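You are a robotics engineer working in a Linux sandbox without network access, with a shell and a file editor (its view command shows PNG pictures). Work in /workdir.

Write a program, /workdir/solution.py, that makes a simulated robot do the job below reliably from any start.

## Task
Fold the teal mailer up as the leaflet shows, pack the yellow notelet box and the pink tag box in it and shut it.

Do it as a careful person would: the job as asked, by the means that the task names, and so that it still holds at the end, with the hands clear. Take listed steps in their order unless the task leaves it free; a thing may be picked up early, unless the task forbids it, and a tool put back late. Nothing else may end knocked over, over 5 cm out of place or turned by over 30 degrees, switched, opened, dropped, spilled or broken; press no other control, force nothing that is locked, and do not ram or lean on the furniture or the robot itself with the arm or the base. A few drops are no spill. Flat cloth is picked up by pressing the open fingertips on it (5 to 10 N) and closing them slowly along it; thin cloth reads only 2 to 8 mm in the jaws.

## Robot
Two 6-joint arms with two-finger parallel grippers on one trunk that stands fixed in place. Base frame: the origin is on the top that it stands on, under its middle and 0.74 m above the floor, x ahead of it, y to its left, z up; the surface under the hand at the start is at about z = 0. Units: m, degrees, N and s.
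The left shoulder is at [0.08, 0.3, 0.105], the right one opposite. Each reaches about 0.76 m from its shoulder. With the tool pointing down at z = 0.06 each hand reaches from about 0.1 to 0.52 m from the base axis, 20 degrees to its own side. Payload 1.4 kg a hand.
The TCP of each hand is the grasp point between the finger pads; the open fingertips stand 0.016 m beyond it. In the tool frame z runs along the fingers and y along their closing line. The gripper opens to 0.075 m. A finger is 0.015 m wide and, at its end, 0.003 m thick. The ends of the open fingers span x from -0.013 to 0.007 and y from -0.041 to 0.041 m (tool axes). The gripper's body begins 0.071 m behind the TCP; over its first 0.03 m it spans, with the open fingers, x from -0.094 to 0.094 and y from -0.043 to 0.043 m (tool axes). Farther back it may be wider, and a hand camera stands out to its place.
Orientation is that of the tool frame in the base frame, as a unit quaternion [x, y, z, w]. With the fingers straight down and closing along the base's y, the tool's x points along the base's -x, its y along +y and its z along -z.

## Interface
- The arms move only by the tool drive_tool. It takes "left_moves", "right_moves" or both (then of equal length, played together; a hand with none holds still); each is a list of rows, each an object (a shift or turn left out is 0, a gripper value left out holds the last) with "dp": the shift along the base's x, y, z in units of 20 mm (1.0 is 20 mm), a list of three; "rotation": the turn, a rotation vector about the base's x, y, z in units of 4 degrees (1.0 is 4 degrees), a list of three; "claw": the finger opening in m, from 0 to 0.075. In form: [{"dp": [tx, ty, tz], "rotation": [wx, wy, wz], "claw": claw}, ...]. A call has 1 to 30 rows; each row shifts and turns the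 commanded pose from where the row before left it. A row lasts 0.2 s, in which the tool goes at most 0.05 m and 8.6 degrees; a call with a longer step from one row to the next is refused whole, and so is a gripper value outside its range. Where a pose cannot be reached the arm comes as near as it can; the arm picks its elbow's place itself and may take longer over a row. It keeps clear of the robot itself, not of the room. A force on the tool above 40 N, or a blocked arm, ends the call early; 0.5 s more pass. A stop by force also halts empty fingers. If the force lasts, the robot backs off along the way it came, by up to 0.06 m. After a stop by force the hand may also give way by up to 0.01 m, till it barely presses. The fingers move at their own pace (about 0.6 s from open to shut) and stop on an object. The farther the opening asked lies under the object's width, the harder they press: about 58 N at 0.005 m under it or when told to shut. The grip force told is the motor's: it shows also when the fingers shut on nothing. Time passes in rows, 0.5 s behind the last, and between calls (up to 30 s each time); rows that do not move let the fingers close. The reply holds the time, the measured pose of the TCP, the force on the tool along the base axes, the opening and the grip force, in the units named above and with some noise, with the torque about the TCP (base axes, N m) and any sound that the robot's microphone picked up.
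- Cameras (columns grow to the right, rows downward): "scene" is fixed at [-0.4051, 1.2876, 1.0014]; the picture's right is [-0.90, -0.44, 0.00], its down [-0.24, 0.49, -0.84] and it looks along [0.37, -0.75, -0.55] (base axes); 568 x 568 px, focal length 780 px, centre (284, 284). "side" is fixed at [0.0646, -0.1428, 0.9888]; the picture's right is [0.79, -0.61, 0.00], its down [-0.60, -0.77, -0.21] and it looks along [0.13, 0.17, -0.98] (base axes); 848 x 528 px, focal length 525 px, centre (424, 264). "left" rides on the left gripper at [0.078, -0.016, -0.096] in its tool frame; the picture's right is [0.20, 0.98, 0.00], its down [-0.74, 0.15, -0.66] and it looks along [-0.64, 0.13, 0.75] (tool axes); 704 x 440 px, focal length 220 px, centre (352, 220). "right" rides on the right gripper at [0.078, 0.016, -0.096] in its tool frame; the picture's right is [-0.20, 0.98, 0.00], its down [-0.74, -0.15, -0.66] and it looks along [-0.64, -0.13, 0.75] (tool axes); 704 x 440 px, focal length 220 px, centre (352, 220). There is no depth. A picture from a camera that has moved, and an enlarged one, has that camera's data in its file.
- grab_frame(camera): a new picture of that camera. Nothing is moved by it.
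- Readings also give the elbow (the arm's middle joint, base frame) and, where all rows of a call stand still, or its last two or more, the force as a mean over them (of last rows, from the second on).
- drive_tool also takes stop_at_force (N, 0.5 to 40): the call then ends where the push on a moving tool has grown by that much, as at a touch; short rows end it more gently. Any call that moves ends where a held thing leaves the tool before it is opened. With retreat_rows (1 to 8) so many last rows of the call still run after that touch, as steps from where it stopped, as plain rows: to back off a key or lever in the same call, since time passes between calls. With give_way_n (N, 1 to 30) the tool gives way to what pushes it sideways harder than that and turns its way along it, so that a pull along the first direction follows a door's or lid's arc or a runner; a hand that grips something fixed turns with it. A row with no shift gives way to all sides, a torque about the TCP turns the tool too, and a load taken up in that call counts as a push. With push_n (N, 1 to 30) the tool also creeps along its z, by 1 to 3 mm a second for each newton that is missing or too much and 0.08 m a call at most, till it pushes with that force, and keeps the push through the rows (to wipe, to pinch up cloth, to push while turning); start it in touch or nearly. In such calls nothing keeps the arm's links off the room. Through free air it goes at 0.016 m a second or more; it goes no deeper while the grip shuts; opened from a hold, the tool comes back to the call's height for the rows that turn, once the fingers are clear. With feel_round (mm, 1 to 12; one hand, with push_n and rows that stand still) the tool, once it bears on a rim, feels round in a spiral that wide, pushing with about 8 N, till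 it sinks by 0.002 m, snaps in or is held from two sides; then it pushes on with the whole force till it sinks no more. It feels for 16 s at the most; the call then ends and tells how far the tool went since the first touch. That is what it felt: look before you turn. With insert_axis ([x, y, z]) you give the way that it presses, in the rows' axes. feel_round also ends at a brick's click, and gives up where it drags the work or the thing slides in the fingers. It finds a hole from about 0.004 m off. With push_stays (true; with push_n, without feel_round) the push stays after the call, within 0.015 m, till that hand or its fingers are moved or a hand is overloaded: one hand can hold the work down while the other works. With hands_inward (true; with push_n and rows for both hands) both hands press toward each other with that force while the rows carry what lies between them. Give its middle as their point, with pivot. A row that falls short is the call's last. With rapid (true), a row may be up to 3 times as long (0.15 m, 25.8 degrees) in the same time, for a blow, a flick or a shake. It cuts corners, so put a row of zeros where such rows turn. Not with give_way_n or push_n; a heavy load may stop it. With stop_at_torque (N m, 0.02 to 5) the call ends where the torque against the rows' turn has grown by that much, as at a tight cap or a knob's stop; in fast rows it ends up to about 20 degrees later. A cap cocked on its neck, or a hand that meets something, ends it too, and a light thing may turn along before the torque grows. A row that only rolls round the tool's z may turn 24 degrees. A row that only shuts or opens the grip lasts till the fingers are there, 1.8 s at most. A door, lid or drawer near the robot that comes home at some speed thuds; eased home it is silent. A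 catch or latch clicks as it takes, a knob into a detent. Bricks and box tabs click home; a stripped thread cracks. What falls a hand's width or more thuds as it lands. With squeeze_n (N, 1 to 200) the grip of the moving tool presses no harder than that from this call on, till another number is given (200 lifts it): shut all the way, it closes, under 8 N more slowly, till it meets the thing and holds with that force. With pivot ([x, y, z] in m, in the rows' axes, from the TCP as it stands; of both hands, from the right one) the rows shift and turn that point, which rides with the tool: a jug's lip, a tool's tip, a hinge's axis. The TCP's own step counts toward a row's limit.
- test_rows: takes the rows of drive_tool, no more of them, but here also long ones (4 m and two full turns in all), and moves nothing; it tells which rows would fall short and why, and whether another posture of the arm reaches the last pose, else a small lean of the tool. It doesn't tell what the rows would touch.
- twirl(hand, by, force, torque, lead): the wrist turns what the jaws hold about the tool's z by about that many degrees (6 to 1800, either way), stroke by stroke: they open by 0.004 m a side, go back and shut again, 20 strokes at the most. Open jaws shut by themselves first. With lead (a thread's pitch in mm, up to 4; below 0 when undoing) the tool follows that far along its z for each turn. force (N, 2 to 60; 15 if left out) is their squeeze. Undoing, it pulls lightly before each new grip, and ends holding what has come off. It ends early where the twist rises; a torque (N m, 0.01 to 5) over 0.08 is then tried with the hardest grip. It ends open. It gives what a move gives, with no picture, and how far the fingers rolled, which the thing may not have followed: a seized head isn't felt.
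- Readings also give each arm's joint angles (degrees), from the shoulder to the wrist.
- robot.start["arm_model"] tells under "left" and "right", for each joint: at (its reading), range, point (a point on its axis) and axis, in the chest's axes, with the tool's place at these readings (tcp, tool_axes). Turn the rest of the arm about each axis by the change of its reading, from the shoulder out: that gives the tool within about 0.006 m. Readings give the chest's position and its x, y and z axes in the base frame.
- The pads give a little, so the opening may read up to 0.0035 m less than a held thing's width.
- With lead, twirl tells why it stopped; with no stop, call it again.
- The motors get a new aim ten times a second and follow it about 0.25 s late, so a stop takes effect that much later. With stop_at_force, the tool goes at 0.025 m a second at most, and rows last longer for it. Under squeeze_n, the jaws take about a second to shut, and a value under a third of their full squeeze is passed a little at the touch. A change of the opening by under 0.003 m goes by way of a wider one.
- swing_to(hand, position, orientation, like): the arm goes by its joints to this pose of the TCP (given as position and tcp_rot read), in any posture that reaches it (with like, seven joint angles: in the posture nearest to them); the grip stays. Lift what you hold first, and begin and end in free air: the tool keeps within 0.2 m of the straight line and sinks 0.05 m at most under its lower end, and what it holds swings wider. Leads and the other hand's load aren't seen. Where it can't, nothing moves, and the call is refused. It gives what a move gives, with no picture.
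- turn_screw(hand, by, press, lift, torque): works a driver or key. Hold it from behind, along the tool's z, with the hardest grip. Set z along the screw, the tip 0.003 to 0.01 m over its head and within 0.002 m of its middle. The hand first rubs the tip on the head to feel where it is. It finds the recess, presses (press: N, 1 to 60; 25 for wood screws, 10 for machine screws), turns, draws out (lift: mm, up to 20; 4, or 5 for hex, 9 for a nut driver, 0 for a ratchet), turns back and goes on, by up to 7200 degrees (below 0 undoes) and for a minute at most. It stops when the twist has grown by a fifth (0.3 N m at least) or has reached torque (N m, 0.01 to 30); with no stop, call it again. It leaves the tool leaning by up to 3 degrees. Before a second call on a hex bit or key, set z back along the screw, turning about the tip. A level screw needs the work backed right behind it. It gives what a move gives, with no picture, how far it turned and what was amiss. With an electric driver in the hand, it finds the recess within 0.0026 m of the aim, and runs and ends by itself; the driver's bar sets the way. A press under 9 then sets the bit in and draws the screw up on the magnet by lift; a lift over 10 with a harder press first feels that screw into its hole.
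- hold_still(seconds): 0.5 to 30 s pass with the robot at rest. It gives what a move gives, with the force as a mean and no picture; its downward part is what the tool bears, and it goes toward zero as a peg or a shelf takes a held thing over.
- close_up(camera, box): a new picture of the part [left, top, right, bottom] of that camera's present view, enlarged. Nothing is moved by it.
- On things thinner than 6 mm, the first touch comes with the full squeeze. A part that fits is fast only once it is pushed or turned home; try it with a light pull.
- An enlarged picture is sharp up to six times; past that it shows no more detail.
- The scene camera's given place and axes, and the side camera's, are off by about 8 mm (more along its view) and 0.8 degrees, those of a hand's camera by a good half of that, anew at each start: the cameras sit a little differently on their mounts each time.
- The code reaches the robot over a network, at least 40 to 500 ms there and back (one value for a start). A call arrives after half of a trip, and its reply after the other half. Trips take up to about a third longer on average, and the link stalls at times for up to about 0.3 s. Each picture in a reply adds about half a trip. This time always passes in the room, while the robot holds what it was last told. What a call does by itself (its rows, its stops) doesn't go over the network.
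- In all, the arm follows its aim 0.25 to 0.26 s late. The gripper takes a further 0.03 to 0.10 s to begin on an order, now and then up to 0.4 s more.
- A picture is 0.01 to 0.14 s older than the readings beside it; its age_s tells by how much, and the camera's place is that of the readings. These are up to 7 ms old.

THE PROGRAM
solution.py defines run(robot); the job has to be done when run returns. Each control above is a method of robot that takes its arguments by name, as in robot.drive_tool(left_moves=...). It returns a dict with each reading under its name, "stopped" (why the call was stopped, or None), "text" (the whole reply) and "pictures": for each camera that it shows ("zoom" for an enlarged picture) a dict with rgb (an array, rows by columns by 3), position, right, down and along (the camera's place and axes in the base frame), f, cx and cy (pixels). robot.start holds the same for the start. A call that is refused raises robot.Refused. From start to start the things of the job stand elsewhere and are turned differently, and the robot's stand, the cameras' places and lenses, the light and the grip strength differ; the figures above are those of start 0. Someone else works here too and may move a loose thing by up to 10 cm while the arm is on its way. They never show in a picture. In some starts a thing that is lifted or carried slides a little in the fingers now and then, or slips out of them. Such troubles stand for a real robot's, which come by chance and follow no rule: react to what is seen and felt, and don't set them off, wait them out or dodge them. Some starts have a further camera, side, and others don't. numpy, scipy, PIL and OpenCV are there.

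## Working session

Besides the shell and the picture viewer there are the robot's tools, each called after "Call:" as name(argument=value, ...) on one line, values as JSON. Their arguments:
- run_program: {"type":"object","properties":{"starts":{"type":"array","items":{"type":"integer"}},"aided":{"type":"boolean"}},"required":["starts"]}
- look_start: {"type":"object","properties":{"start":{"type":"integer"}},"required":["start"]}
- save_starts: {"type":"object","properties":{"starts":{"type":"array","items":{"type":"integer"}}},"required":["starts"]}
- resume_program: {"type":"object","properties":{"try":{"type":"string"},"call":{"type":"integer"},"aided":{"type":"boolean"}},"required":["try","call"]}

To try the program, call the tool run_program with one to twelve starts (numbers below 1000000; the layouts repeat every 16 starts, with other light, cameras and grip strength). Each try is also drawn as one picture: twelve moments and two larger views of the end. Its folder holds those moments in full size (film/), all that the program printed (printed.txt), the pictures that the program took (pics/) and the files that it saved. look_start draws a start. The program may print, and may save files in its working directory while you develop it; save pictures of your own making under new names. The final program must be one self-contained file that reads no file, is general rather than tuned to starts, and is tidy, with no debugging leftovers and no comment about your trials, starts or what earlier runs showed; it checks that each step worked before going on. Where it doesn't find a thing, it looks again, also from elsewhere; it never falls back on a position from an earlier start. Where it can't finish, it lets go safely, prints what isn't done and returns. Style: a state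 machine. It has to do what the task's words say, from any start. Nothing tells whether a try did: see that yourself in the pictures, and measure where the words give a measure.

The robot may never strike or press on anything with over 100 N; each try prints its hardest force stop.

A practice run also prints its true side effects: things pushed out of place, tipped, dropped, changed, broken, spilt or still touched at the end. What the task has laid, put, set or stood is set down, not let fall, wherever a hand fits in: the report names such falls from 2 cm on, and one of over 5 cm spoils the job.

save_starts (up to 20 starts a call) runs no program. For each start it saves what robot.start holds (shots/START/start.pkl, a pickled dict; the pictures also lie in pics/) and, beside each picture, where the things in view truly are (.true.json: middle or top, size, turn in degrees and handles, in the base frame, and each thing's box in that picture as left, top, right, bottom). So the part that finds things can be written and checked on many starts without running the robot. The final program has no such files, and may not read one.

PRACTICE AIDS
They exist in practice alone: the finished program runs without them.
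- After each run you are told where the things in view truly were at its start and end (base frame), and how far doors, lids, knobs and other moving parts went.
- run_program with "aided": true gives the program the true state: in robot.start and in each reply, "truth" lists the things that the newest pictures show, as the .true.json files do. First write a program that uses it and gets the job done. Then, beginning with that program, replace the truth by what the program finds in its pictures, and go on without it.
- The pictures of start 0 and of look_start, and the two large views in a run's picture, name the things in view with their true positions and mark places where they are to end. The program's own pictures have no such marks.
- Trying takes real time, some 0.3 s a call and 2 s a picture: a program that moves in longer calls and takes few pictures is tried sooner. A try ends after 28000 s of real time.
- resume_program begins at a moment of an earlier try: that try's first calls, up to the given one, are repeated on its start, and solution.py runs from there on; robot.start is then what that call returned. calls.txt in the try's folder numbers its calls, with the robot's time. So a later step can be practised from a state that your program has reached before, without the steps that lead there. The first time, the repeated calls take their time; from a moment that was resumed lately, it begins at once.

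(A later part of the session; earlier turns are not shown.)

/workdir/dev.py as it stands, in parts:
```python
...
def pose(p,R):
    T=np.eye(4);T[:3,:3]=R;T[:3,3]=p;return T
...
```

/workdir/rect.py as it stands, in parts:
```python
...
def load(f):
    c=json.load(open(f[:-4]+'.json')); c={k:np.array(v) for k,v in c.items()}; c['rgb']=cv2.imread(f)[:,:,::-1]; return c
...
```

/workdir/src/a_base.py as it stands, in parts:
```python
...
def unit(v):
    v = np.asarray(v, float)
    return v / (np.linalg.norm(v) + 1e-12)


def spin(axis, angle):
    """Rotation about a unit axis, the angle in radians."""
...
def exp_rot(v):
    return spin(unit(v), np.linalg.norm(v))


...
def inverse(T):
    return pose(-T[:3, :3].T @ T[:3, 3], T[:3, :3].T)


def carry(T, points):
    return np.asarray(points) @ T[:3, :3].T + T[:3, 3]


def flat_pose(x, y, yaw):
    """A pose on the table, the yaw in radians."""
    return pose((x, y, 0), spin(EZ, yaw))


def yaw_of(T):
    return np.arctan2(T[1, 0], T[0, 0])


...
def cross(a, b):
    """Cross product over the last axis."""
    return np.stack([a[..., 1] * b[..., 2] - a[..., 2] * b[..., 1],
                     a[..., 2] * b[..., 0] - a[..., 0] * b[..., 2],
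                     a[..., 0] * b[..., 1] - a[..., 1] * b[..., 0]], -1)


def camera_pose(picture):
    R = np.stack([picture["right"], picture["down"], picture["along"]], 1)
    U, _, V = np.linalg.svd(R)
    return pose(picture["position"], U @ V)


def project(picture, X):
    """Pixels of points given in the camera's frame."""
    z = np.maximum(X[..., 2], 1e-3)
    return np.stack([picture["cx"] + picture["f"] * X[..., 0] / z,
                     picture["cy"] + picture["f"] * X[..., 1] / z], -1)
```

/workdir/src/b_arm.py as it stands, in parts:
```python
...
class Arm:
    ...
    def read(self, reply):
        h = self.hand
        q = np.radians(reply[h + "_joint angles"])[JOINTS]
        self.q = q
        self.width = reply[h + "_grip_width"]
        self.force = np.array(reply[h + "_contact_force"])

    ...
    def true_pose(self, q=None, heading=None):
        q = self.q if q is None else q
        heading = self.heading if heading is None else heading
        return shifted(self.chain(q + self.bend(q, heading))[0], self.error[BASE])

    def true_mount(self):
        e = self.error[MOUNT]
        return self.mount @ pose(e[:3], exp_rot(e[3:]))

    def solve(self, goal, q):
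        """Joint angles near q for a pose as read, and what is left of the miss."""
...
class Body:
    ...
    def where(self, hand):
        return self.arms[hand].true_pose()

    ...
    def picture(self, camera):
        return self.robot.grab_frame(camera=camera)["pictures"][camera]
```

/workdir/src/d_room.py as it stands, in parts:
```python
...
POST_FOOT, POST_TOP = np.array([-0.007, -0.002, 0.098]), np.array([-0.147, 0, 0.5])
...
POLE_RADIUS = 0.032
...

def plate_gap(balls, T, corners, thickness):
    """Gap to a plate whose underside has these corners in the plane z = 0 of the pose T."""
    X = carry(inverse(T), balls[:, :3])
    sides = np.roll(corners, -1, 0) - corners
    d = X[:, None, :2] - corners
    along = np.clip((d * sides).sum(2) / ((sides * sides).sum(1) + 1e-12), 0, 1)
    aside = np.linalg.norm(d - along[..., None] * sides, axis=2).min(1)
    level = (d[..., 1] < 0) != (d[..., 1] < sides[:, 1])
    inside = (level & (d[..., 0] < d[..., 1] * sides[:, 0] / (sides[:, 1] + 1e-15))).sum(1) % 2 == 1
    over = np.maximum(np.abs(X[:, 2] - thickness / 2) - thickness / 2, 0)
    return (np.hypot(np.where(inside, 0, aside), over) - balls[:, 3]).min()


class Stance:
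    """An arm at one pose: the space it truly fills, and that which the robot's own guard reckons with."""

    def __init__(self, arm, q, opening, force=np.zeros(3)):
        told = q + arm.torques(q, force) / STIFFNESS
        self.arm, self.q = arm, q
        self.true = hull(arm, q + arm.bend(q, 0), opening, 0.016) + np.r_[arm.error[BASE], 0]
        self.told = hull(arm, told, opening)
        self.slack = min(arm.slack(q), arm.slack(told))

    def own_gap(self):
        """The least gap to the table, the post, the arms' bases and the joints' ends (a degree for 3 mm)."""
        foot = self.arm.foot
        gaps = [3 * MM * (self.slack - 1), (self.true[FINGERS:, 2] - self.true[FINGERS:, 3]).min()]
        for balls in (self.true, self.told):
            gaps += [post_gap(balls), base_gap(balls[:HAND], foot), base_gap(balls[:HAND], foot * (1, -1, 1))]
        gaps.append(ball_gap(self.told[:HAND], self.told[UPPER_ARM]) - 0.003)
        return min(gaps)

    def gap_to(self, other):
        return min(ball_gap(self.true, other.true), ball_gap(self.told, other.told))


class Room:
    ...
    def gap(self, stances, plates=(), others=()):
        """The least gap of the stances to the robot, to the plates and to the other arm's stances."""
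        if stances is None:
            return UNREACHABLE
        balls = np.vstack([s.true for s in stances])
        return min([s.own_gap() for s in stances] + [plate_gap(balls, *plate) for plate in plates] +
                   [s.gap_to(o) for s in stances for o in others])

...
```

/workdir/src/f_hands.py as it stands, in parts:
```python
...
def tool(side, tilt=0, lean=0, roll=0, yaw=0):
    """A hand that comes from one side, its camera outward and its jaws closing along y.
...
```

View /workdir/v/a.png

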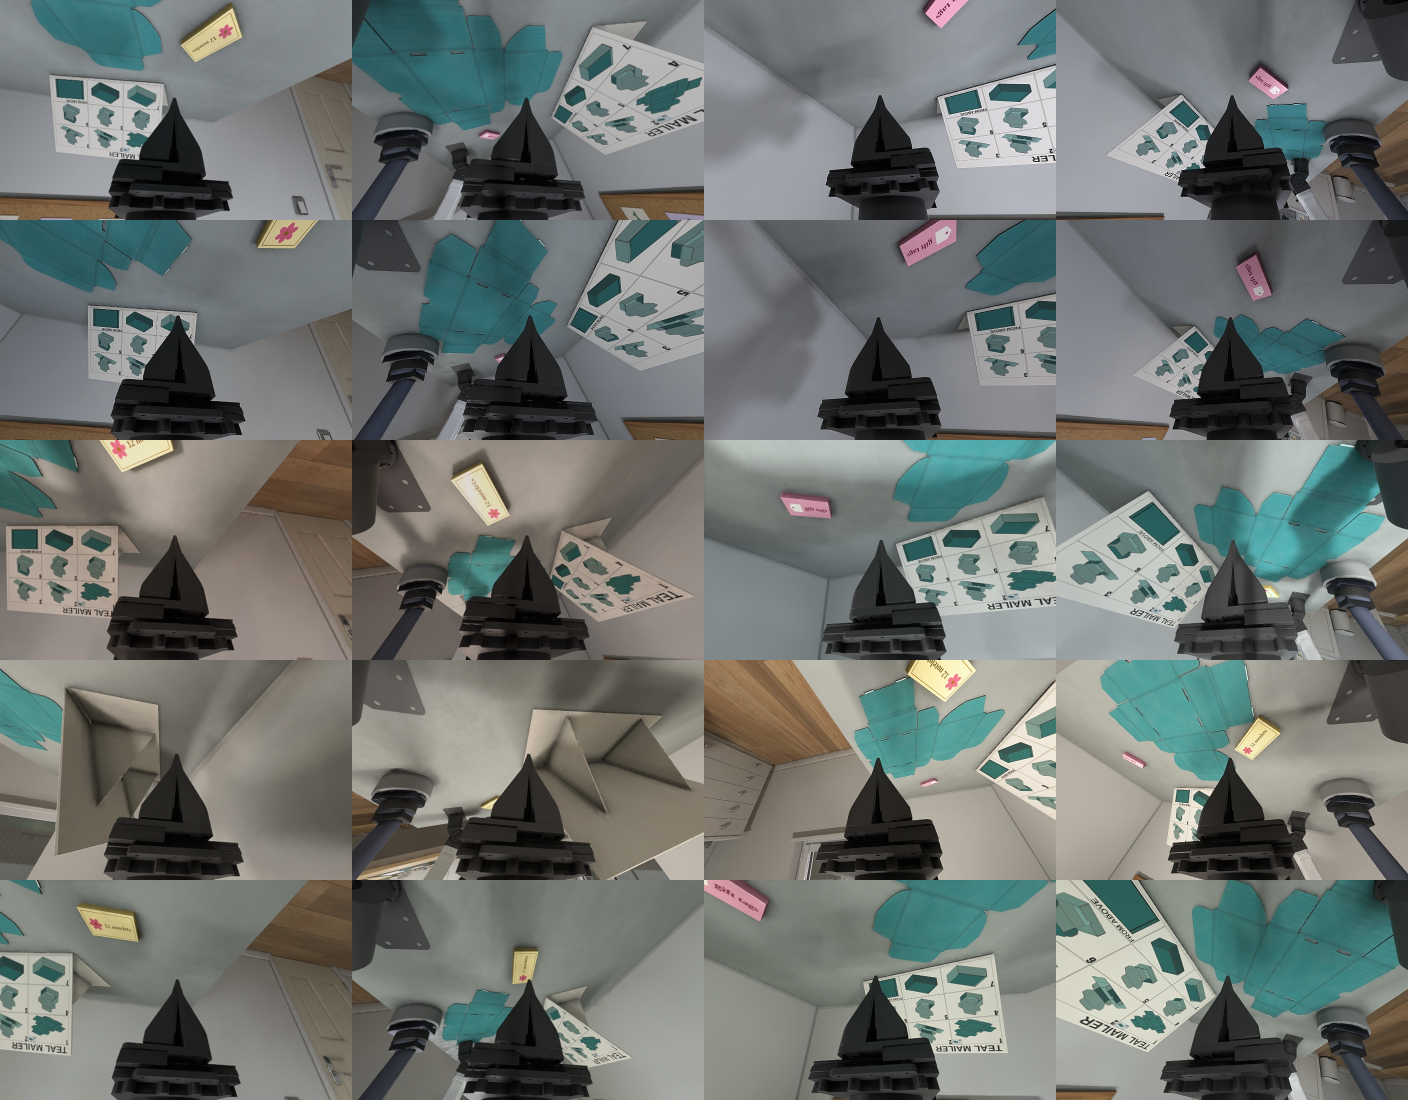

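```bash
cd /workdir; python3 - <<'EOF'
s=open('src/d_room.py').read()
old=s[s.index("def plate_gap"):s.index("class Stance")]
new='''def within(points, corners):
    """Which points of a plane lie in a polygon."""
    sides = np.roll(corners, -1, 0) - corners
    d = points[:, None, :2] - corners
    level = (d[..., 1] < 0) != (d[..., 1] < sides[:, 1])
    return (level & (d[..., 0] < d[..., 1] * sides[:, 0] / (sides[:, 1] + 1e-15))).sum(1) % 2 == 1


def plate_gap(balls, T, corners, thickness):
    """Gap to a plate whose underside has these corners in the plane z = 0 of the pose T."""
    X = carry(inverse(T), balls[:, :3])
    sides = np.roll(corners, -1, 0) - corners
    d = X[:, None, :2] - corners
    along = np.clip((d * sides).sum(2) / ((sides * sides).sum(1) + 1e-12), 0, 1)
    aside = np.linalg.norm(d - along[..., None] * sides, axis=2).min(1)
    over = np.maximum(np.abs(X[:, 2] - thickness / 2) - thickness / 2, 0)
    return (np.hypot(np.where(within(X, corners), 0, aside), over) - balls[:, 3]).min()


def rectangle(length, width):
    return np.array([(1, 1), (-1, 1), (-1, -1), (1, -1)]) * (length / 2, width / 2)


'''
open('src/d_room.py','w').write(s.replace(old,new))
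EOF
cat > src/e_sight.py <<'EOF'


# ---------------------------------------------------------------- sight

FIXED_BALLS = np.vstack([np.c_[np.linspace(POST_FOOT, POST_TOP, 12), np.full(12, POLE_RADIUS)],
                         [(*POST_FOOT[:2], 0.03, 0.066)],
                         [(0.06, y, z, 0.05) for y in (-0.3, 0.3) for z in (0.03, 0.08, 0.13)]])
ROUGH, FINE = (0.02, 0.07), (0.0012, 0.004)  # how far a hand may be from where it is thought to be, in m and radians
CELL = 0.005                                 # of the map of the table
MAP_X, MAP_Y = np.arange(-0.3, 0.95, CELL), np.arange(-0.75, 0.75, CELL)


def white_point(pictures):
    """A camera's colour cast, from the greyish things that fill most of its pictures."""
    rgb = np.vstack([picture["rgb"][::5, ::5].reshape(-1, 3) for picture in pictures]).astype(float)
    rgb = rgb[(rgb.min(1) > 50) & (rgb.max(1) < 245) & (rgb.min(1) > 0.68 * rgb.max(1))]
    return np.median(rgb / rgb.mean(1, keepdims=True), 0) if len(rgb) else np.ones(3)


def colour_layers(rgb):
    """How much each pixel has of each colour: 0 on grey and wood, about 1 on the thing."""
    r, g, b = cv2.split(cv2.GaussianBlur(rgb.astype(np.float32), (0, 0), 0.7))
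    return {"teal": (g - r) / (g + r + 12) / 0.36,
            "yellow": (g - b - np.abs(r - g)) / (g + b + 30) / 0.11,
            "pink": (r - g - 1.5 * np.maximum(g - b, 0)) / (r + g + 30) / 0.15}


def rim(corners, step=0.004):
    """Points along a polygon's sides, the direction of the side at each and its outward normal."""
    points, directions = [], []
    for a, b in zip(corners, np.roll(corners, -1, 0)):
        count = int(np.linalg.norm(b - a) / step)
        points += [a + (b - a) * (k + 0.5) / count for k in range(count)]
        directions += [unit(b - a)] * count
    along = np.c_[directions, np.zeros(len(points))]
    return np.c_[points, np.zeros(len(points))], along, np.cross(along, EZ)


class View:
    """A picture, the pose of the tool that bore its camera, and the balls of the robot that hide things in it."""

    def __init__(self, picture, white, tool_pose, mount, balls):
        self.picture, self.tool, self.mount = picture, tool_pose, mount
        self.layers = colour_layers(picture["rgb"] / white)
        self.size = np.array(picture["rgb"].shape[1::-1])
        balls = np.vstack([balls, FIXED_BALLS])
        centres = carry(inverse(self.camera()), balls[:, :3])
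        self.balls = np.c_[centres, balls[:, 3]][np.linalg.norm(centres, axis=1) > balls[:, 3] + 0.01]

    def camera(self, nudge=np.zeros(6)):
        return pose(self.tool[:3, 3] + nudge[:3], exp_rot(nudge[3:]) @ self.tool[:3, :3]) @ self.mount

    def rays(self, pixels):
        return np.c_[(pixels - (self.picture["cx"], self.picture["cy"])) / self.picture["f"], np.ones(len(pixels))]

    def value(self, colour, pixels):
        return map_coordinates(self.layers[colour], [pixels[..., 1] - 0.5, pixels[..., 0] - 0.5], order=1, cval=np.nan)

    def shows(self, X):
        """Which points, given in the camera's frame, lie in the picture and are not behind the robot."""
        shown = (X[:, 2] > 0.03) & (np.abs(project(self.picture, X) - self.size / 2) < self.size / 2 - 2).all(1)
        X = X[shown]
        far = np.linalg.norm(X, axis=1, keepdims=True)
        along = X / far @ self.balls[:, :3].T
        aside = (self.balls[:, :3] ** 2).sum(1) - along ** 2
        shown[shown] = ~((along > 0) & (along < far) & (aside < self.balls[:, 3] ** 2)).any(1)
        return shown

    def depths(self, plates, camera, pixels):
        """How deep the plates lie at these pixels; infinite where there is none."""
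        rays, depths = self.rays(pixels), np.full(len(pixels), np.inf)
        for T, corners, thickness in plates:
            C = inverse(T) @ camera
            local = rays @ C[:3, :3].T
            t = (np.clip(C[2, 3], 0, thickness) - C[2, 3]) / (local[:, 2] + 1e-12)
            hit = (t > 0) & within(C[:3, 3] + t[:, None] * local, corners)
            depths[hit] = np.minimum(depths[hit], t[hit])
        return depths

    def outline(self, plates, camera):
        """Points on the outline of the plates: the plate of each, its place on that, its pixel and outward normal."""
        parts = []
        for index, (T, corners, thickness) in enumerate(plates):
            points, along, out = rim(corners)
            points[:, 2] = np.clip((inverse(T) @ camera)[2, 3], 0, thickness)
            X = [carry(inverse(camera) @ T, points + MM * d) for d in (0, along, out)]
            parts.append((np.full(len(points), index), points, *X))
        index, points, *X = (np.concatenate(column) for column in zip(*parts))
        spots, further, outward = (project(self.picture, x) for x in X)
        normals = (further - spots)[:, ::-1] * (1, -1)
        lengths = np.linalg.norm(normals, axis=1, keepdims=True) + 1e-9
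        normals *= np.sign((normals * (outward - spots)).sum(1, keepdims=True)) / lengths
        keep = self.shows(X[0]) & (lengths[:, 0] > 0.15)
        for beyond in (2.5, 6):
            keep[keep] = np.isinf(self.depths(plates, camera, (spots + beyond * normals)[keep]))
        return index[keep], points[keep], spots[keep], normals[keep]

    def edges(self, colour, spots, normals, reach):
        """How far along each normal the colour ends; NaN where it does not within reach (pixels)."""
        steps = np.arange(-reach - 3, reach + 3.1, 0.5)
        v = self.value(colour, spots[:, None] + normals[:, None] * steps[:, None])
        steps = steps[6:-6]
        drop = np.nan_to_num(np.where((v[:, :-12] > 0.55) & (v[:, 12:] < 0.35), v[:, 4:-8] - v[:, 8:-4], 0))
        best = np.argmax(np.minimum(drop, 0.8) * np.exp(-0.5 * (steps / reach) ** 2), 1)
        most = drop[np.arange(len(best)), best]
        weights = np.maximum(drop - most[:, None] / 2, 0) * (np.abs(steps - steps[best, None]) <= 2)
        return np.where(most > 0.25, weights @ steps / (weights.sum(1) + 1e-9), np.nan)

    def filling(self, colour, plates, camera):
        """How many pixels of a grid should show the plates, and how many of them have their colour."""
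        pixels = np.mgrid[2:self.size[0]:4, 2:self.size[1]:4].reshape(2, -1).T.astype(float)
        depths = self.depths(plates, camera, pixels)
        pixels, depths = pixels[np.isfinite(depths)], depths[np.isfinite(depths)]
        pixels = pixels[self.shows(self.rays(pixels) * depths[:, None])]
        return np.array([len(pixels), (self.value(colour, pixels) > 0.4).sum()])


class Fit:
    """Lays a model's outline on the edges of a colour. The model makes plates from numbers of the given spread."""

    def __init__(self, views, colour, model, spread, play=FINE, reaches=(20, 14, 9, 6, 4, 3)):
        self.views, self.colour, self.model, self.count = views, colour, model, len(spread)
        self.scale = np.r_[spread, np.tile(np.repeat(play, 3), len(views))]
        x = np.zeros(len(self.scale))
        for reach in reaches:
            self.match(x, reach)
            for _ in range(3):
                misses = self.misses(x)
                J = np.stack([self.misses(x + 1e-4 * e) - misses for e in np.eye(len(x))], 1) / 1e-4
                weighted = J.T / (1 + (misses / max(0.6, reach / 5)) ** 2) / max(1, reach / 5) ** 2
                self.sureness = weighted @ J
                x -= np.linalg.solve(self.sureness + np.eye(len(x)), weighted @ misses + x)
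        self.hits = int((np.abs(self.misses(x)) < 1.5).sum())
        self.numbers, self.cameras = (x * self.scale)[:self.count], self.placed(x)[1]
        self.nudges = (x * self.scale)[self.count:].reshape(-1, 6)
        self.plates = model(self.numbers)

    def placed(self, x):
        x = x * self.scale
        return x[:self.count], [view.camera(nudge) for view, nudge in zip(self.views, x[self.count:].reshape(-1, 6))]

    def match(self, x, reach):
        numbers, cameras = self.placed(x)
        plates = self.model(numbers)
        self.pairs, self.wanted = [], 0
        for view, camera in zip(self.views, cameras):
            index, points, spots, normals = view.outline(plates, camera)
            ends = view.edges(self.colour, spots, normals, reach)
            found = np.isfinite(ends)
            self.wanted += len(ends)
            self.pairs.append((index[found], points[found], (spots + ends[:, None] * normals)[found], normals[found]))

    def misses(self, x):
        numbers, cameras = self.placed(x)
        poses, misses = np.array([plate[0] for plate in self.model(numbers)]), []
        for view, camera, (index, points, edges, normals) in zip(self.views, cameras, self.pairs):
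            T = (inverse(camera) @ poses)[index]
            spots = project(view.picture, np.einsum("nij,nj->ni", T[:, :3, :3], points) + T[:, :3, 3])
            misses.append(((spots - edges) * normals).sum(1))
        return np.concatenate(misses)

    def share(self):
        """The share of the outline that lies on edges."""
        return self.hits / max(self.wanted, 1)

    def filled(self):
        """The share of the model that has the colour."""
        wanted, found = sum(view.filling(self.colour, self.plates, camera) for view, camera in zip(self.views, self.cameras))
        return found / max(wanted, 1)


def table_map(views, colour, height):
    """Seen from above at a height: up to 1 where the views show the colour, down to -1 where they do not."""
    X = np.stack(np.meshgrid(MAP_X, MAP_Y, [height], indexing="ij"), -1).reshape(-1, 3)
    votes, weights = np.zeros(len(X)), np.zeros(len(X))
    for view in views:
        local = carry(inverse(view.camera()), X)
        shown = view.shows(local)
        steep = (view.camera()[2, 3] / np.linalg.norm(local[shown], axis=1)) ** 2
        votes[shown] += steep * np.where(view.value(colour, project(view.picture, local[shown])) > 0.5, 1, -1)
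        weights[shown] += steep
    return (votes / (weights + 0.03)).reshape(len(MAP_X), -1).astype(np.float32)


def best_places(seen, polygons, yaws, count):
    """Where a flat shape lies best on the map, with the colour inside it and none in a band around."""
    half = int(max(np.abs(np.linalg.norm(p, axis=1)).max() for p in polygons) / CELL) + 6
    seen, found = cv2.copyMakeBorder(seen, half, half, half, half, cv2.BORDER_CONSTANT), []
    for yaw in np.radians(yaws):
        shape = np.zeros((2 * half + 1,) * 2, np.float32)
        for polygon in polygons:
            cells = polygon @ spin(EZ, yaw)[:2, :2].T / CELL + half
            cv2.fillPoly(shape, [np.round(16 * cells[:, ::-1]).astype(np.int32)], 1.0, shift=4)
        band = cv2.dilate(shape, np.ones((9, 9))) - shape
        scores = cv2.filter2D(seen, -1, shape) + cv2.filter2D(np.maximum(seen, 0), -1, 0.5 * shape - 1.5 * band)
        _, score, _, (j, i) = cv2.minMaxLoc(scores[half:-half, half:-half])
        found.append((score / shape.sum(), flat_pose(MAP_X[i], MAP_Y[j], yaw)))
    chosen = []
    for score, place in sorted(found, key=lambda f: -f[0]):
        if score > 0.1 and all(np.abs(gap(place, other) / np.repeat((0.04, 0.4), 3)).max() > 1 for other in chosen):
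            chosen.append(place)
    return chosen[:count]
EOF
cat > vd.py <<'EOF'
"vision dev helpers"
from off import *
from scipy.optimize import least_squares
def recs(run): return [pickle.load(open(f,'rb')) for f in sorted(glob.glob(glob.glob(f'runs/{run}*')[0]+'/rec*.pkl'))]
def arms_of(r):
    A={}
    for h in HANDS: A[h]=Arm.__new__(Arm); A[h].__dict__.update(r['arms'][h])
    return A
def draw(fit,name=None,scale=1):
    ims=[]
    for v,c in zip(fit.views,fit.cameras):
        im=np.ascontiguousarray(v.picture['rgb'][:,:,::-1]).copy(); i,p,s,n=v.outline(fit.plates,c); e=v.edges(fit.colour,s,n,3)
        for a,b in zip(s,e): cv2.circle(im,tuple(int(t) for t in a),1,(0,255,255) if abs(b)<1.5 else (0,0,255),-1)
        ims.append(im)
    im=np.hstack(ims)
    if name: cv2.imwrite(name,im)
    return im
EOF
cat > d5.py <<'EOF'
from vd import *
import time
for run in sys.argv[1:]:
    R=recs(run)[:8]; W={h:white_point([r['picture'] for r in R if r['cam']==h]) for h in HANDS}; V=[]
    for r in R:
        A=arms_of(r); a=A[r['cam']]; q,_=a.solve(camera_pose(r['picture'])@inverse(a.mount),a.q)
        V.append(View(r['picture'],W[r['cam']],a.true_pose(q),a.true_mount(),np.vstack([Stance(b,b.q,b.width).true for b in A.values()])))
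    t=time.time(); m=table_map(V,'teal',0.003); P=best_places(m,[p.corners for p in PANELS.values()],range(0,360,5),3); t1=time.time()-t
    B=R[0]['B']; d=inverse(B)@P[0]; print(run,np.round(d[:2,3]*1000),round(np.degrees(yaw_of(d))),len(P),round(t1,1),end=' | ')
    plates=[(P[0],p.corners,.003) for p in PANELS.values()]
    for v in V:
        f=Fit([v],'teal',lambda x:plates,[],ROUGH,(36,30,20,12,8,5,4,3)); print(f'{f.hits}/{f.wanted}',end=' ')
    print(round(time.time()-t-t1,1))
EOF
python3 d5.py 067 069_start16 069_start17 069_start18 069_start19 069_start20 069_start21 069_start23 069_start24 069_start26 069_start27 069_start29 069_start30
```

```text
067 [11. -2.] 3 3 1.2 | 96/99 82/83 257/279 255/266 89/92 5/15 200/225 250/260 0.8
069_start16 [-12.  -8.] 2 3 1.1 | 134/135 104/106 268/286 176/192 49/51 0/0 137/216 251/268 0.7
069_start17 [-0. -6.] 3 3 1.0 | 177/179 121/124 263/289 198/199 69/77 0/0 184/220 292/315 0.8
069_start18 [ 1. -5.] 2 3 1.0 | 163/165 89/89 316/333 215/233 102/103 0/0 244/270 310/324 0.8
069_start19 [14.  5.] 4 3 1.1 | 103/110 0/0 184/246 282/294 159/159 111/113 319/331 207/209 0.9
069_start20 [ 6. 10.] 1 3 1.1 | 22/22 0/11 271/317 243/263 55/57 99/99 224/229 174/184 0.7
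069_start21 [-0.  6.] 2 3 1.1 | 150/153 134/137 238/259 194/206 55/61 0/0 172/181 222/261 0.7
069_start23 [-1.  6.] -1 3 1.0 | 65/70 0/0 160/220 240/263 123/123 106/106 212/237 200/205 0.8
069_start24 [10. 13.] -1 3 1.1 | 0/0 0/0 161/200 236/255 110/110 104/105 276/281 193/201 0.7
069_start26 [ 2. -9.] 1 3 1.1 | 96/166 0/0 0/156 303/364 339/351 113/113 276/289 116/118 0.8
069_start27 [-0.  0.] 0 3 1.2 | 47/51 0/0 197/201 286/300 161/163 123/124 291/299 184/186 0.8
069_start29 [1. 1.] 2 3 1.1 | 116/117 109/111 205/217 183/198 0/3 0/0 92/269 203/229 0.7
069_start30 [5. 4.] 2 3 1.1 | 153/155 124/126 213/220 179/184 38/42 0/0 124/199 224/260 0.7
```

```bash
cd /workdir && ls && wc -l src/*.py && cat src/a_base.py src/b_arm.py
```

```text
__pycache__
cal0.py
chk.py
d1.py
d2.py
d3.py
d4.py
d5.py
d6.py
d7.py
d8.py
dev.py
dry.py
exp_062.py
fr.py
fr2.py
geo.py
job.py
kc.sh
kin.py
lab.py
m.py
off.py
pics
rect.py
rr.txt
runs
shots
shp.py
solution.py
src
start0
top.py
v
vd.py
vis.py
  105 src/a_base.py
  247 src/b_arm.py
   90 src/c_mailer.py
  181 src/d_room.py
  202 src/e_sight.py
  128 src/f_hands.py
  216 src/g_walls.py
   79 src/h_sides.py
   66 src/i_pack.py
  151 src/j_lid.py
  129 src/k_shove.py
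 1594 total
import re

import cv2
import numpy as np
from scipy.ndimage import map_coordinates
from scipy.spatial.transform import Rotation

HANDS = ("left", "right")
MM = 0.001
EX, EY, EZ = np.eye(3)


class Trouble(Exception):
    """A step could not be done."""


# ---------------------------------------------------------------- geometry

def unit(v):
    v = np.asarray(v, float)
    return v / (np.linalg.norm(v) + 1e-12)


def spin(axis, angle):
    """Rotation about a unit axis, the angle in radians."""
    x, y, z = axis
    c, s = np.cos(angle), np.sin(angle)
    t = 1 - c
    return np.array([[t * x * x + c, t * x * y - s * z, t * x * z + s * y],
                     [t * x * y + s * z, t * y * y + c, t * y * z - s * x],
                     [t * x * z - s * y, t * y * z + s * x, t * z * z + c]])


def turn(axis, degrees):
    return spin(axis, np.radians(degrees))


def exp_rot(v):
    return spin(unit(v), np.linalg.norm(v))


def log_rot(R):
    v = 0.5 * np.array([R[2, 1] - R[1, 2], R[0, 2] - R[2, 0], R[1, 0] - R[0, 1]])
    s, c = np.linalg.norm(v), 0.5 * (np.trace(R) - 1)
    if c < -0.99:
        return Rotation.from_matrix(R).as_rotvec()
    return v if s < 1e-9 else v * np.arctan2(s, c) / s


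def pose(p=(0, 0, 0), R=np.eye(3)):
    T = np.eye(4)
    T[:3, :3], T[:3, 3] = R, p
    return T


def inverse(T):
    return pose(-T[:3, :3].T @ T[:3, 3], T[:3, :3].T)


def carry(T, points):
    return np.asarray(points) @ T[:3, :3].T + T[:3, 3]


def flat_pose(x, y, yaw):
    """A pose on the table, the yaw in radians."""
    return pose((x, y, 0), spin(EZ, yaw))


def yaw_of(T):
    return np.arctan2(T[1, 0], T[0, 0])


def gap(A, B):
    """Shift and rotation vector that lead from pose A to pose B."""
    return np.r_[B[:3, 3] - A[:3, 3], log_rot(B[:3, :3] @ A[:3, :3].T)]


def blend(A, B, share):
    g = gap(A, B) * share
    return pose(A[:3, 3] + g[:3], exp_rot(g[3:]) @ A[:3, :3])


def shifted(T, d):
    return pose(T[:3, 3] + d, T[:3, :3])


def cross(a, b):
    """Cross product over the last axis."""
    return np.stack([a[..., 1] * b[..., 2] - a[..., 2] * b[..., 1],
                     a[..., 2] * b[..., 0] - a[..., 0] * b[..., 2],
                     a[..., 0] * b[..., 1] - a[..., 1] * b[..., 0]], -1)


def camera_pose(picture):
    R = np.stack([picture["right"], picture["down"], picture["along"]], 1)
    U, _, V = np.linalg.svd(R)
    return pose(picture["position"], U @ V)


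def project(picture, X):
    """Pixels of points given in the camera's frame."""
    z = np.maximum(X[..., 2], 1e-3)
    return np.stack([picture["cx"] + picture["f"] * X[..., 0] / z,
                     picture["cy"] + picture["f"] * X[..., 1] / z], -1)


# ---------------------------------------------------------------- arms

JOINTS = [0, 1, 3, 4, 5, 6]
WIDE = 0.075
TIP = 0.016                                  # fingertips beyond the TCP
STIFFNESS = np.array([80.0, 80.0, 80.0, 10.0, 10.0, 10.0])
TIP_POINT = np.array([-0.0015, 0, TIP])
PALM_EDGE = np.array([0.006, 0, -0.071])
FRICTION = np.radians([0.55, 0.9, 1.1, 1.3, 1.25, 1.25])

# What the readings miss: joint offsets, base shift, sag, backlash and the camera's mount.
OFFSET, BASE, SAG, LASH, MOUNT = slice(0, 6), slice(6, 9), slice(9, 15), slice(15, 21), slice(21, 27)
ERROR_SPREAD = np.r_[np.radians([1.5, 1.0, 1.0, 3.0, 2.0, 2.5]), [0.012] * 3,
                     np.radians([0.001, 0.05, 0.1, 0.5, 0.5, 0.5]), np.radians([0.08] * 6),
                     [0.003] * 3, np.radians([0.5] * 3)]
ERROR_MEAN = np.r_[np.zeros(9), np.radians([0, 0.02, 0.0, 0.5, 0.6, 0.3]),
                   -np.radians([0.1, 0.03, 0.05, 0.15, 0.17, 0.25]), np.zeros(6)]


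class Arm:
    """Kinematics of one arm, as read and as it truly stands."""

    load = np.zeros((0, 4))                  # balls that fill what the hand carries, in the tool's frame
    needs = -1.0                             # the opening below which it has lost what it grips

    def __init__(self, start, hand):
        model, chest = start["arm_model"][hand], np.array(start["chest position"])
        self.hand = hand
        self.zero = np.radians(model["at"])[JOINTS]
        self.limits = np.radians(model["range"])[JOINTS]
        self.points = np.array(model["point"])[JOINTS] + chest
        self.axes = np.array([unit(a) for a in np.array(model["axis"])[JOINTS]])
        U, _, V = np.linalg.svd(np.array(model["tool_axes"]).T)
        self.tool = pose(np.array(model["tcp"]) + chest, U @ V)
        self.foot = self.points[0] * [1, 1, 0]
        self.error = ERROR_MEAN.copy()
        self.heading = np.zeros(6)           # which way each joint last went, -1 to 1
        self.command = None
        self.claw = start[hand + "_grip_width"]
        self.q = self.aim = self.zero.copy()
        self.read(start)
        self.mount = inverse(self.chain(self.q)[0]) @ camera_pose(start["pictures"][hand])

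    def read(self, reply):
        h = self.hand
        q = np.radians(reply[h + "_joint angles"])[JOINTS]
        self.q = q
        self.width = reply[h + "_grip_width"]
        self.force = np.array(reply[h + "_contact_force"])

    def chain(self, q):
        """The tool's pose, and a point and the axis of each joint."""
        R, t = np.eye(3), np.zeros(3)
        points, axes = np.empty((6, 3)), np.empty((6, 3))
        for j, angle in enumerate(q - self.zero):
            points[j], axes[j] = R @ self.points[j] + t, R @ self.axes[j]
            R = R @ spin(self.axes[j], angle)
            t = points[j] - R @ self.points[j]
        return pose(t, R) @ self.tool, points, axes

    def weight(self, q):
        """Rough gravity torque at each joint."""
        T, P, A = self.chain(q)
        centres = np.array([P[0], (P[1] + P[2]) / 2, (P[2] + P[3]) / 2, P[4], P[5], carry(T, (-0.04, 0, -0.09))])
        loads = -9.81 * np.array([0, 1.2, 1.0, 0.45, 0.4, 0.6])
        total = np.cumsum(loads[::-1])[::-1]
        lever = np.cumsum((centres * loads[:, None])[::-1], 0)[::-1] - P * total[:, None]
        return A[:, 0] * lever[:, 1] - A[:, 1] * lever[:, 0]

    def bend(self, q, heading):
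        e = self.error
        return e[OFFSET] + e[SAG] * self.weight(q) + e[LASH] * heading

    def true_pose(self, q=None, heading=None):
        q = self.q if q is None else q
        heading = self.heading if heading is None else heading
        return shifted(self.chain(q + self.bend(q, heading))[0], self.error[BASE])

    def true_mount(self):
        e = self.error[MOUNT]
        return self.mount @ pose(e[:3], exp_rot(e[3:]))

    def solve(self, goal, q):
        """Joint angles near q for a pose as read, and what is left of the miss."""
        q = q.copy()
        for _ in range(40):
            T, P, A = self.chain(q)
            miss = gap(T, goal)
            if np.abs(miss).max() < 2e-5:
                break
            J = np.vstack([cross(A, T[:3, 3] - P).T, A.T])
            step = np.linalg.solve(J.T @ J + 1e-6 * np.eye(6), J.T @ miss)
            q += step * min(1, 0.4 / np.abs(step).max())
        return q, np.abs(miss).max()

    def seed(self, goal):
        """A posture with the elbow up from which to solve for a pose."""
        wrist = carry(goal, (-0.044, 0, -0.17)) - self.foot
        return np.r_[np.arctan2(wrist[1], wrist[0]) * self.axes[0, 2], np.radians([15, 95, 55, 90, 0])]

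    def reach(self, goal, q=None):
        """Readings at which the tool truly stands at the goal, and the miss."""
        q = self.seed(goal) if q is None else q + self.error[OFFSET]
        bent, miss = self.solve(shifted(goal, -self.error[BASE]), q)
        bent[5] = (bent[5] + np.pi) % (2 * np.pi) - np.pi
        return bent - self.bend(bent - self.error[OFFSET], 0), miss

    def sweep(self, first, last, speed=0.035, swivel=7.0):
        """True poses, one a row, along which the joints turn evenly between two postures."""
        rough = [self.true_pose(q, 0) for q in np.linspace(first, last, 7)]
        steps = 6 * np.array([gap(a, b) for a, b in zip(rough, rough[1:])])
        n = int(max(np.linalg.norm(steps[:, :3], axis=1).max() / speed,
                    np.degrees(np.linalg.norm(steps[:, 3:], axis=1).max()) / swivel)) + 1
        return [self.true_pose(q, 0) for q in np.linspace(first, last, n + 1)[1:]]

    def torques(self, q, force, point=TIP_POINT):
        """Joint torques that make this point of the tool push with this force."""
        T, P, A = self.chain(q)
        return cross(A, carry(T, point) - P) @ force

    def slack(self, q):
        """Degrees to the nearest end of a joint's range."""
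        return np.degrees(np.minimum(q - self.limits[:, 0], self.limits[:, 1] - q).min())


class Body:
    """Drives both arms along true poses, leading each joint by its friction."""

    def __init__(self, robot):
        self.robot = robot
        self.arms = {h: Arm(robot.start, h) for h in HANDS}
        self.reply = robot.start
        self.clicks = 0

    def take(self, reply):
        self.reply = reply
        self.clicks += str(reply.get("heard", "")).count("click")
        for arm in self.arms.values():
            before = arm.q
            arm.read(reply)
            if arm.command is None:
                arm.heading = np.clip(arm.heading + (arm.q - before) / np.radians(0.3), -1, 1)
        return reply

    def where(self, hand):
        return self.arms[hand].true_pose()

    def swing(self, hand, goal):
        arm = self.arms[hand]
        q, _ = arm.reach(goal)
        T = arm.chain(q)[0]
        arm.command = None
        self.take(self.robot.swing_to(hand=hand, position=T[:3, 3].tolist(),
                                      orientation=Rotation.from_matrix(T[:3, :3]).as_quat().tolist(),
                                      like=np.insert(np.degrees(q), 2, 0).tolist()))
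        arm.command, arm.aim = T, q

    def lead(self, hand, path, pushes, point):
        """For each true pose: the pose to command, the way the joints go and the angles they aim at."""
        arm = self.arms[hand]
        q, heading, plan = arm.q, arm.heading, []
        for T, push in zip(path, pushes):
            goal, miss = arm.reach(T, q)
            if miss > 1e-3:
                raise Trouble(f"the {hand} hand cannot reach")
            heading = np.clip(heading + (goal - q) / np.radians(0.15), -1, 1)
            q = goal
            aim = q + (FRICTION - arm.error[LASH]) * heading + arm.torques(q, push, point) / STIFFNESS
            aim = np.clip(aim, arm.limits[:, 0] + 0.01, arm.limits[:, 1] - 0.01)
            plan.append((arm.chain(aim)[0], heading, aim))
        return plan

    def play(self, plans, claws, first):
        """Sends the plans from a step on. Returns why they ended early, or None, and the step reached."""
        rows, states, origins = {h: [] for h in plans}, {h: [] for h in plans}, []
        last = {h: self.arms[h].command for h in plans}
        for k in range(first, len(next(iter(plans.values())))):
            steps = {h: gap(last[h], plans[h][k][0]) for h in plans}
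            parts = max(int(max(np.linalg.norm(s[:3]) / 0.048, np.linalg.norm(s[3:]) / 0.147)) + 1
                        for s in steps.values())
            for hand, step in steps.items():
                row = {"dp": (step[:3] / parts / 0.02).tolist(),
                       "rotation": (np.degrees(step[3:]) / parts / 4).tolist()}
                if hand in claws:
                    row["claw"] = self.arms[hand].claw = float(np.clip(claws[hand][k], 0, WIDE))
                state = plans[hand][k]
                rows[hand] += [row] * parts
                states[hand] += [(blend(last[hand], state[0], (i + 1) / parts),) + state[1:] for i in range(parts)]
                last[hand] = state[0]
            origins += [k] * parts
        total = len(origins)
        size = -(-total // -(-total // 30))
        for row in range(0, total, size):
            reply = self.take(self.robot.drive_tool(**{h + "_moves": r[row:row + size] for h, r in rows.items()}))
            for hand in plans:
                arm = self.arms[hand]
                arm.command, arm.heading, arm.aim = states[hand][min(row + size, total) - 1]
            why = reply["stopped"] or next((f"{k}: {reply[k]}" for k in reply if "out of reach" in k), None)
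            if why:
                for hand in HANDS if reply["stopped"] else plans:
                    arm = self.arms[hand]
                    arm.command, arm.aim = arm.chain(arm.q)[0], arm.q
                number = re.search(r"row (\d+)", why)
                return why, origins[min(row + int(number[1]) - 1 if number else row, total - 1)]
        return None, None

    def follow(self, paths, claws, pushes, still=0, point=TIP_POINT):
        """Runs lists of true poses, one pose a row. Returns why it ended early, or None.

        Card that gives way between the jaws looks to the robot like a loss; then both hands go on.
        """
        count = max(len(path) for path in paths.values()) + still

        def padded(rows):
            return list(rows) + [rows[-1]] * (count - len(rows))

        plans = {h: self.lead(h, padded(path), padded(np.atleast_2d(pushes.get(h, np.zeros(3)))), point)
                 for h, path in paths.items()}
        claws = {h: padded(np.atleast_1d(claw)) for h, claw in claws.items()}
        idle = {h: [(arm.command, arm.heading, arm.aim)] * count for h, arm in self.arms.items()
                if h not in paths and arm.command is not None}
        step = 0
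        for _ in range(6):
            why, step = self.play(plans, claws, step)
            lost = [h for h, arm in self.arms.items() if arm.width < arm.needs]
            if lost:
                return f"the {lost[0]} hand lost its grip"
            if not why or "left the tool" not in why:
                break
            plans.update(idle)
        return why

    @staticmethod
    def line(here, goals, speed, swivel=6.0):
        """Poses along straight lines through the goals; speed in m and swivel in degrees a row."""
        path = []
        for goal in goals:
            g = gap(here, goal)
            n = int(max(np.linalg.norm(g[:3]) / speed, np.degrees(np.linalg.norm(g[3:])) / swivel)) + 1
            path += [blend(here, goal, (k + 1) / n) for k in range(n)]
            here = goal
        return path

    def picture(self, camera):
        return self.robot.grab_frame(camera=camera)["pictures"][camera]
```

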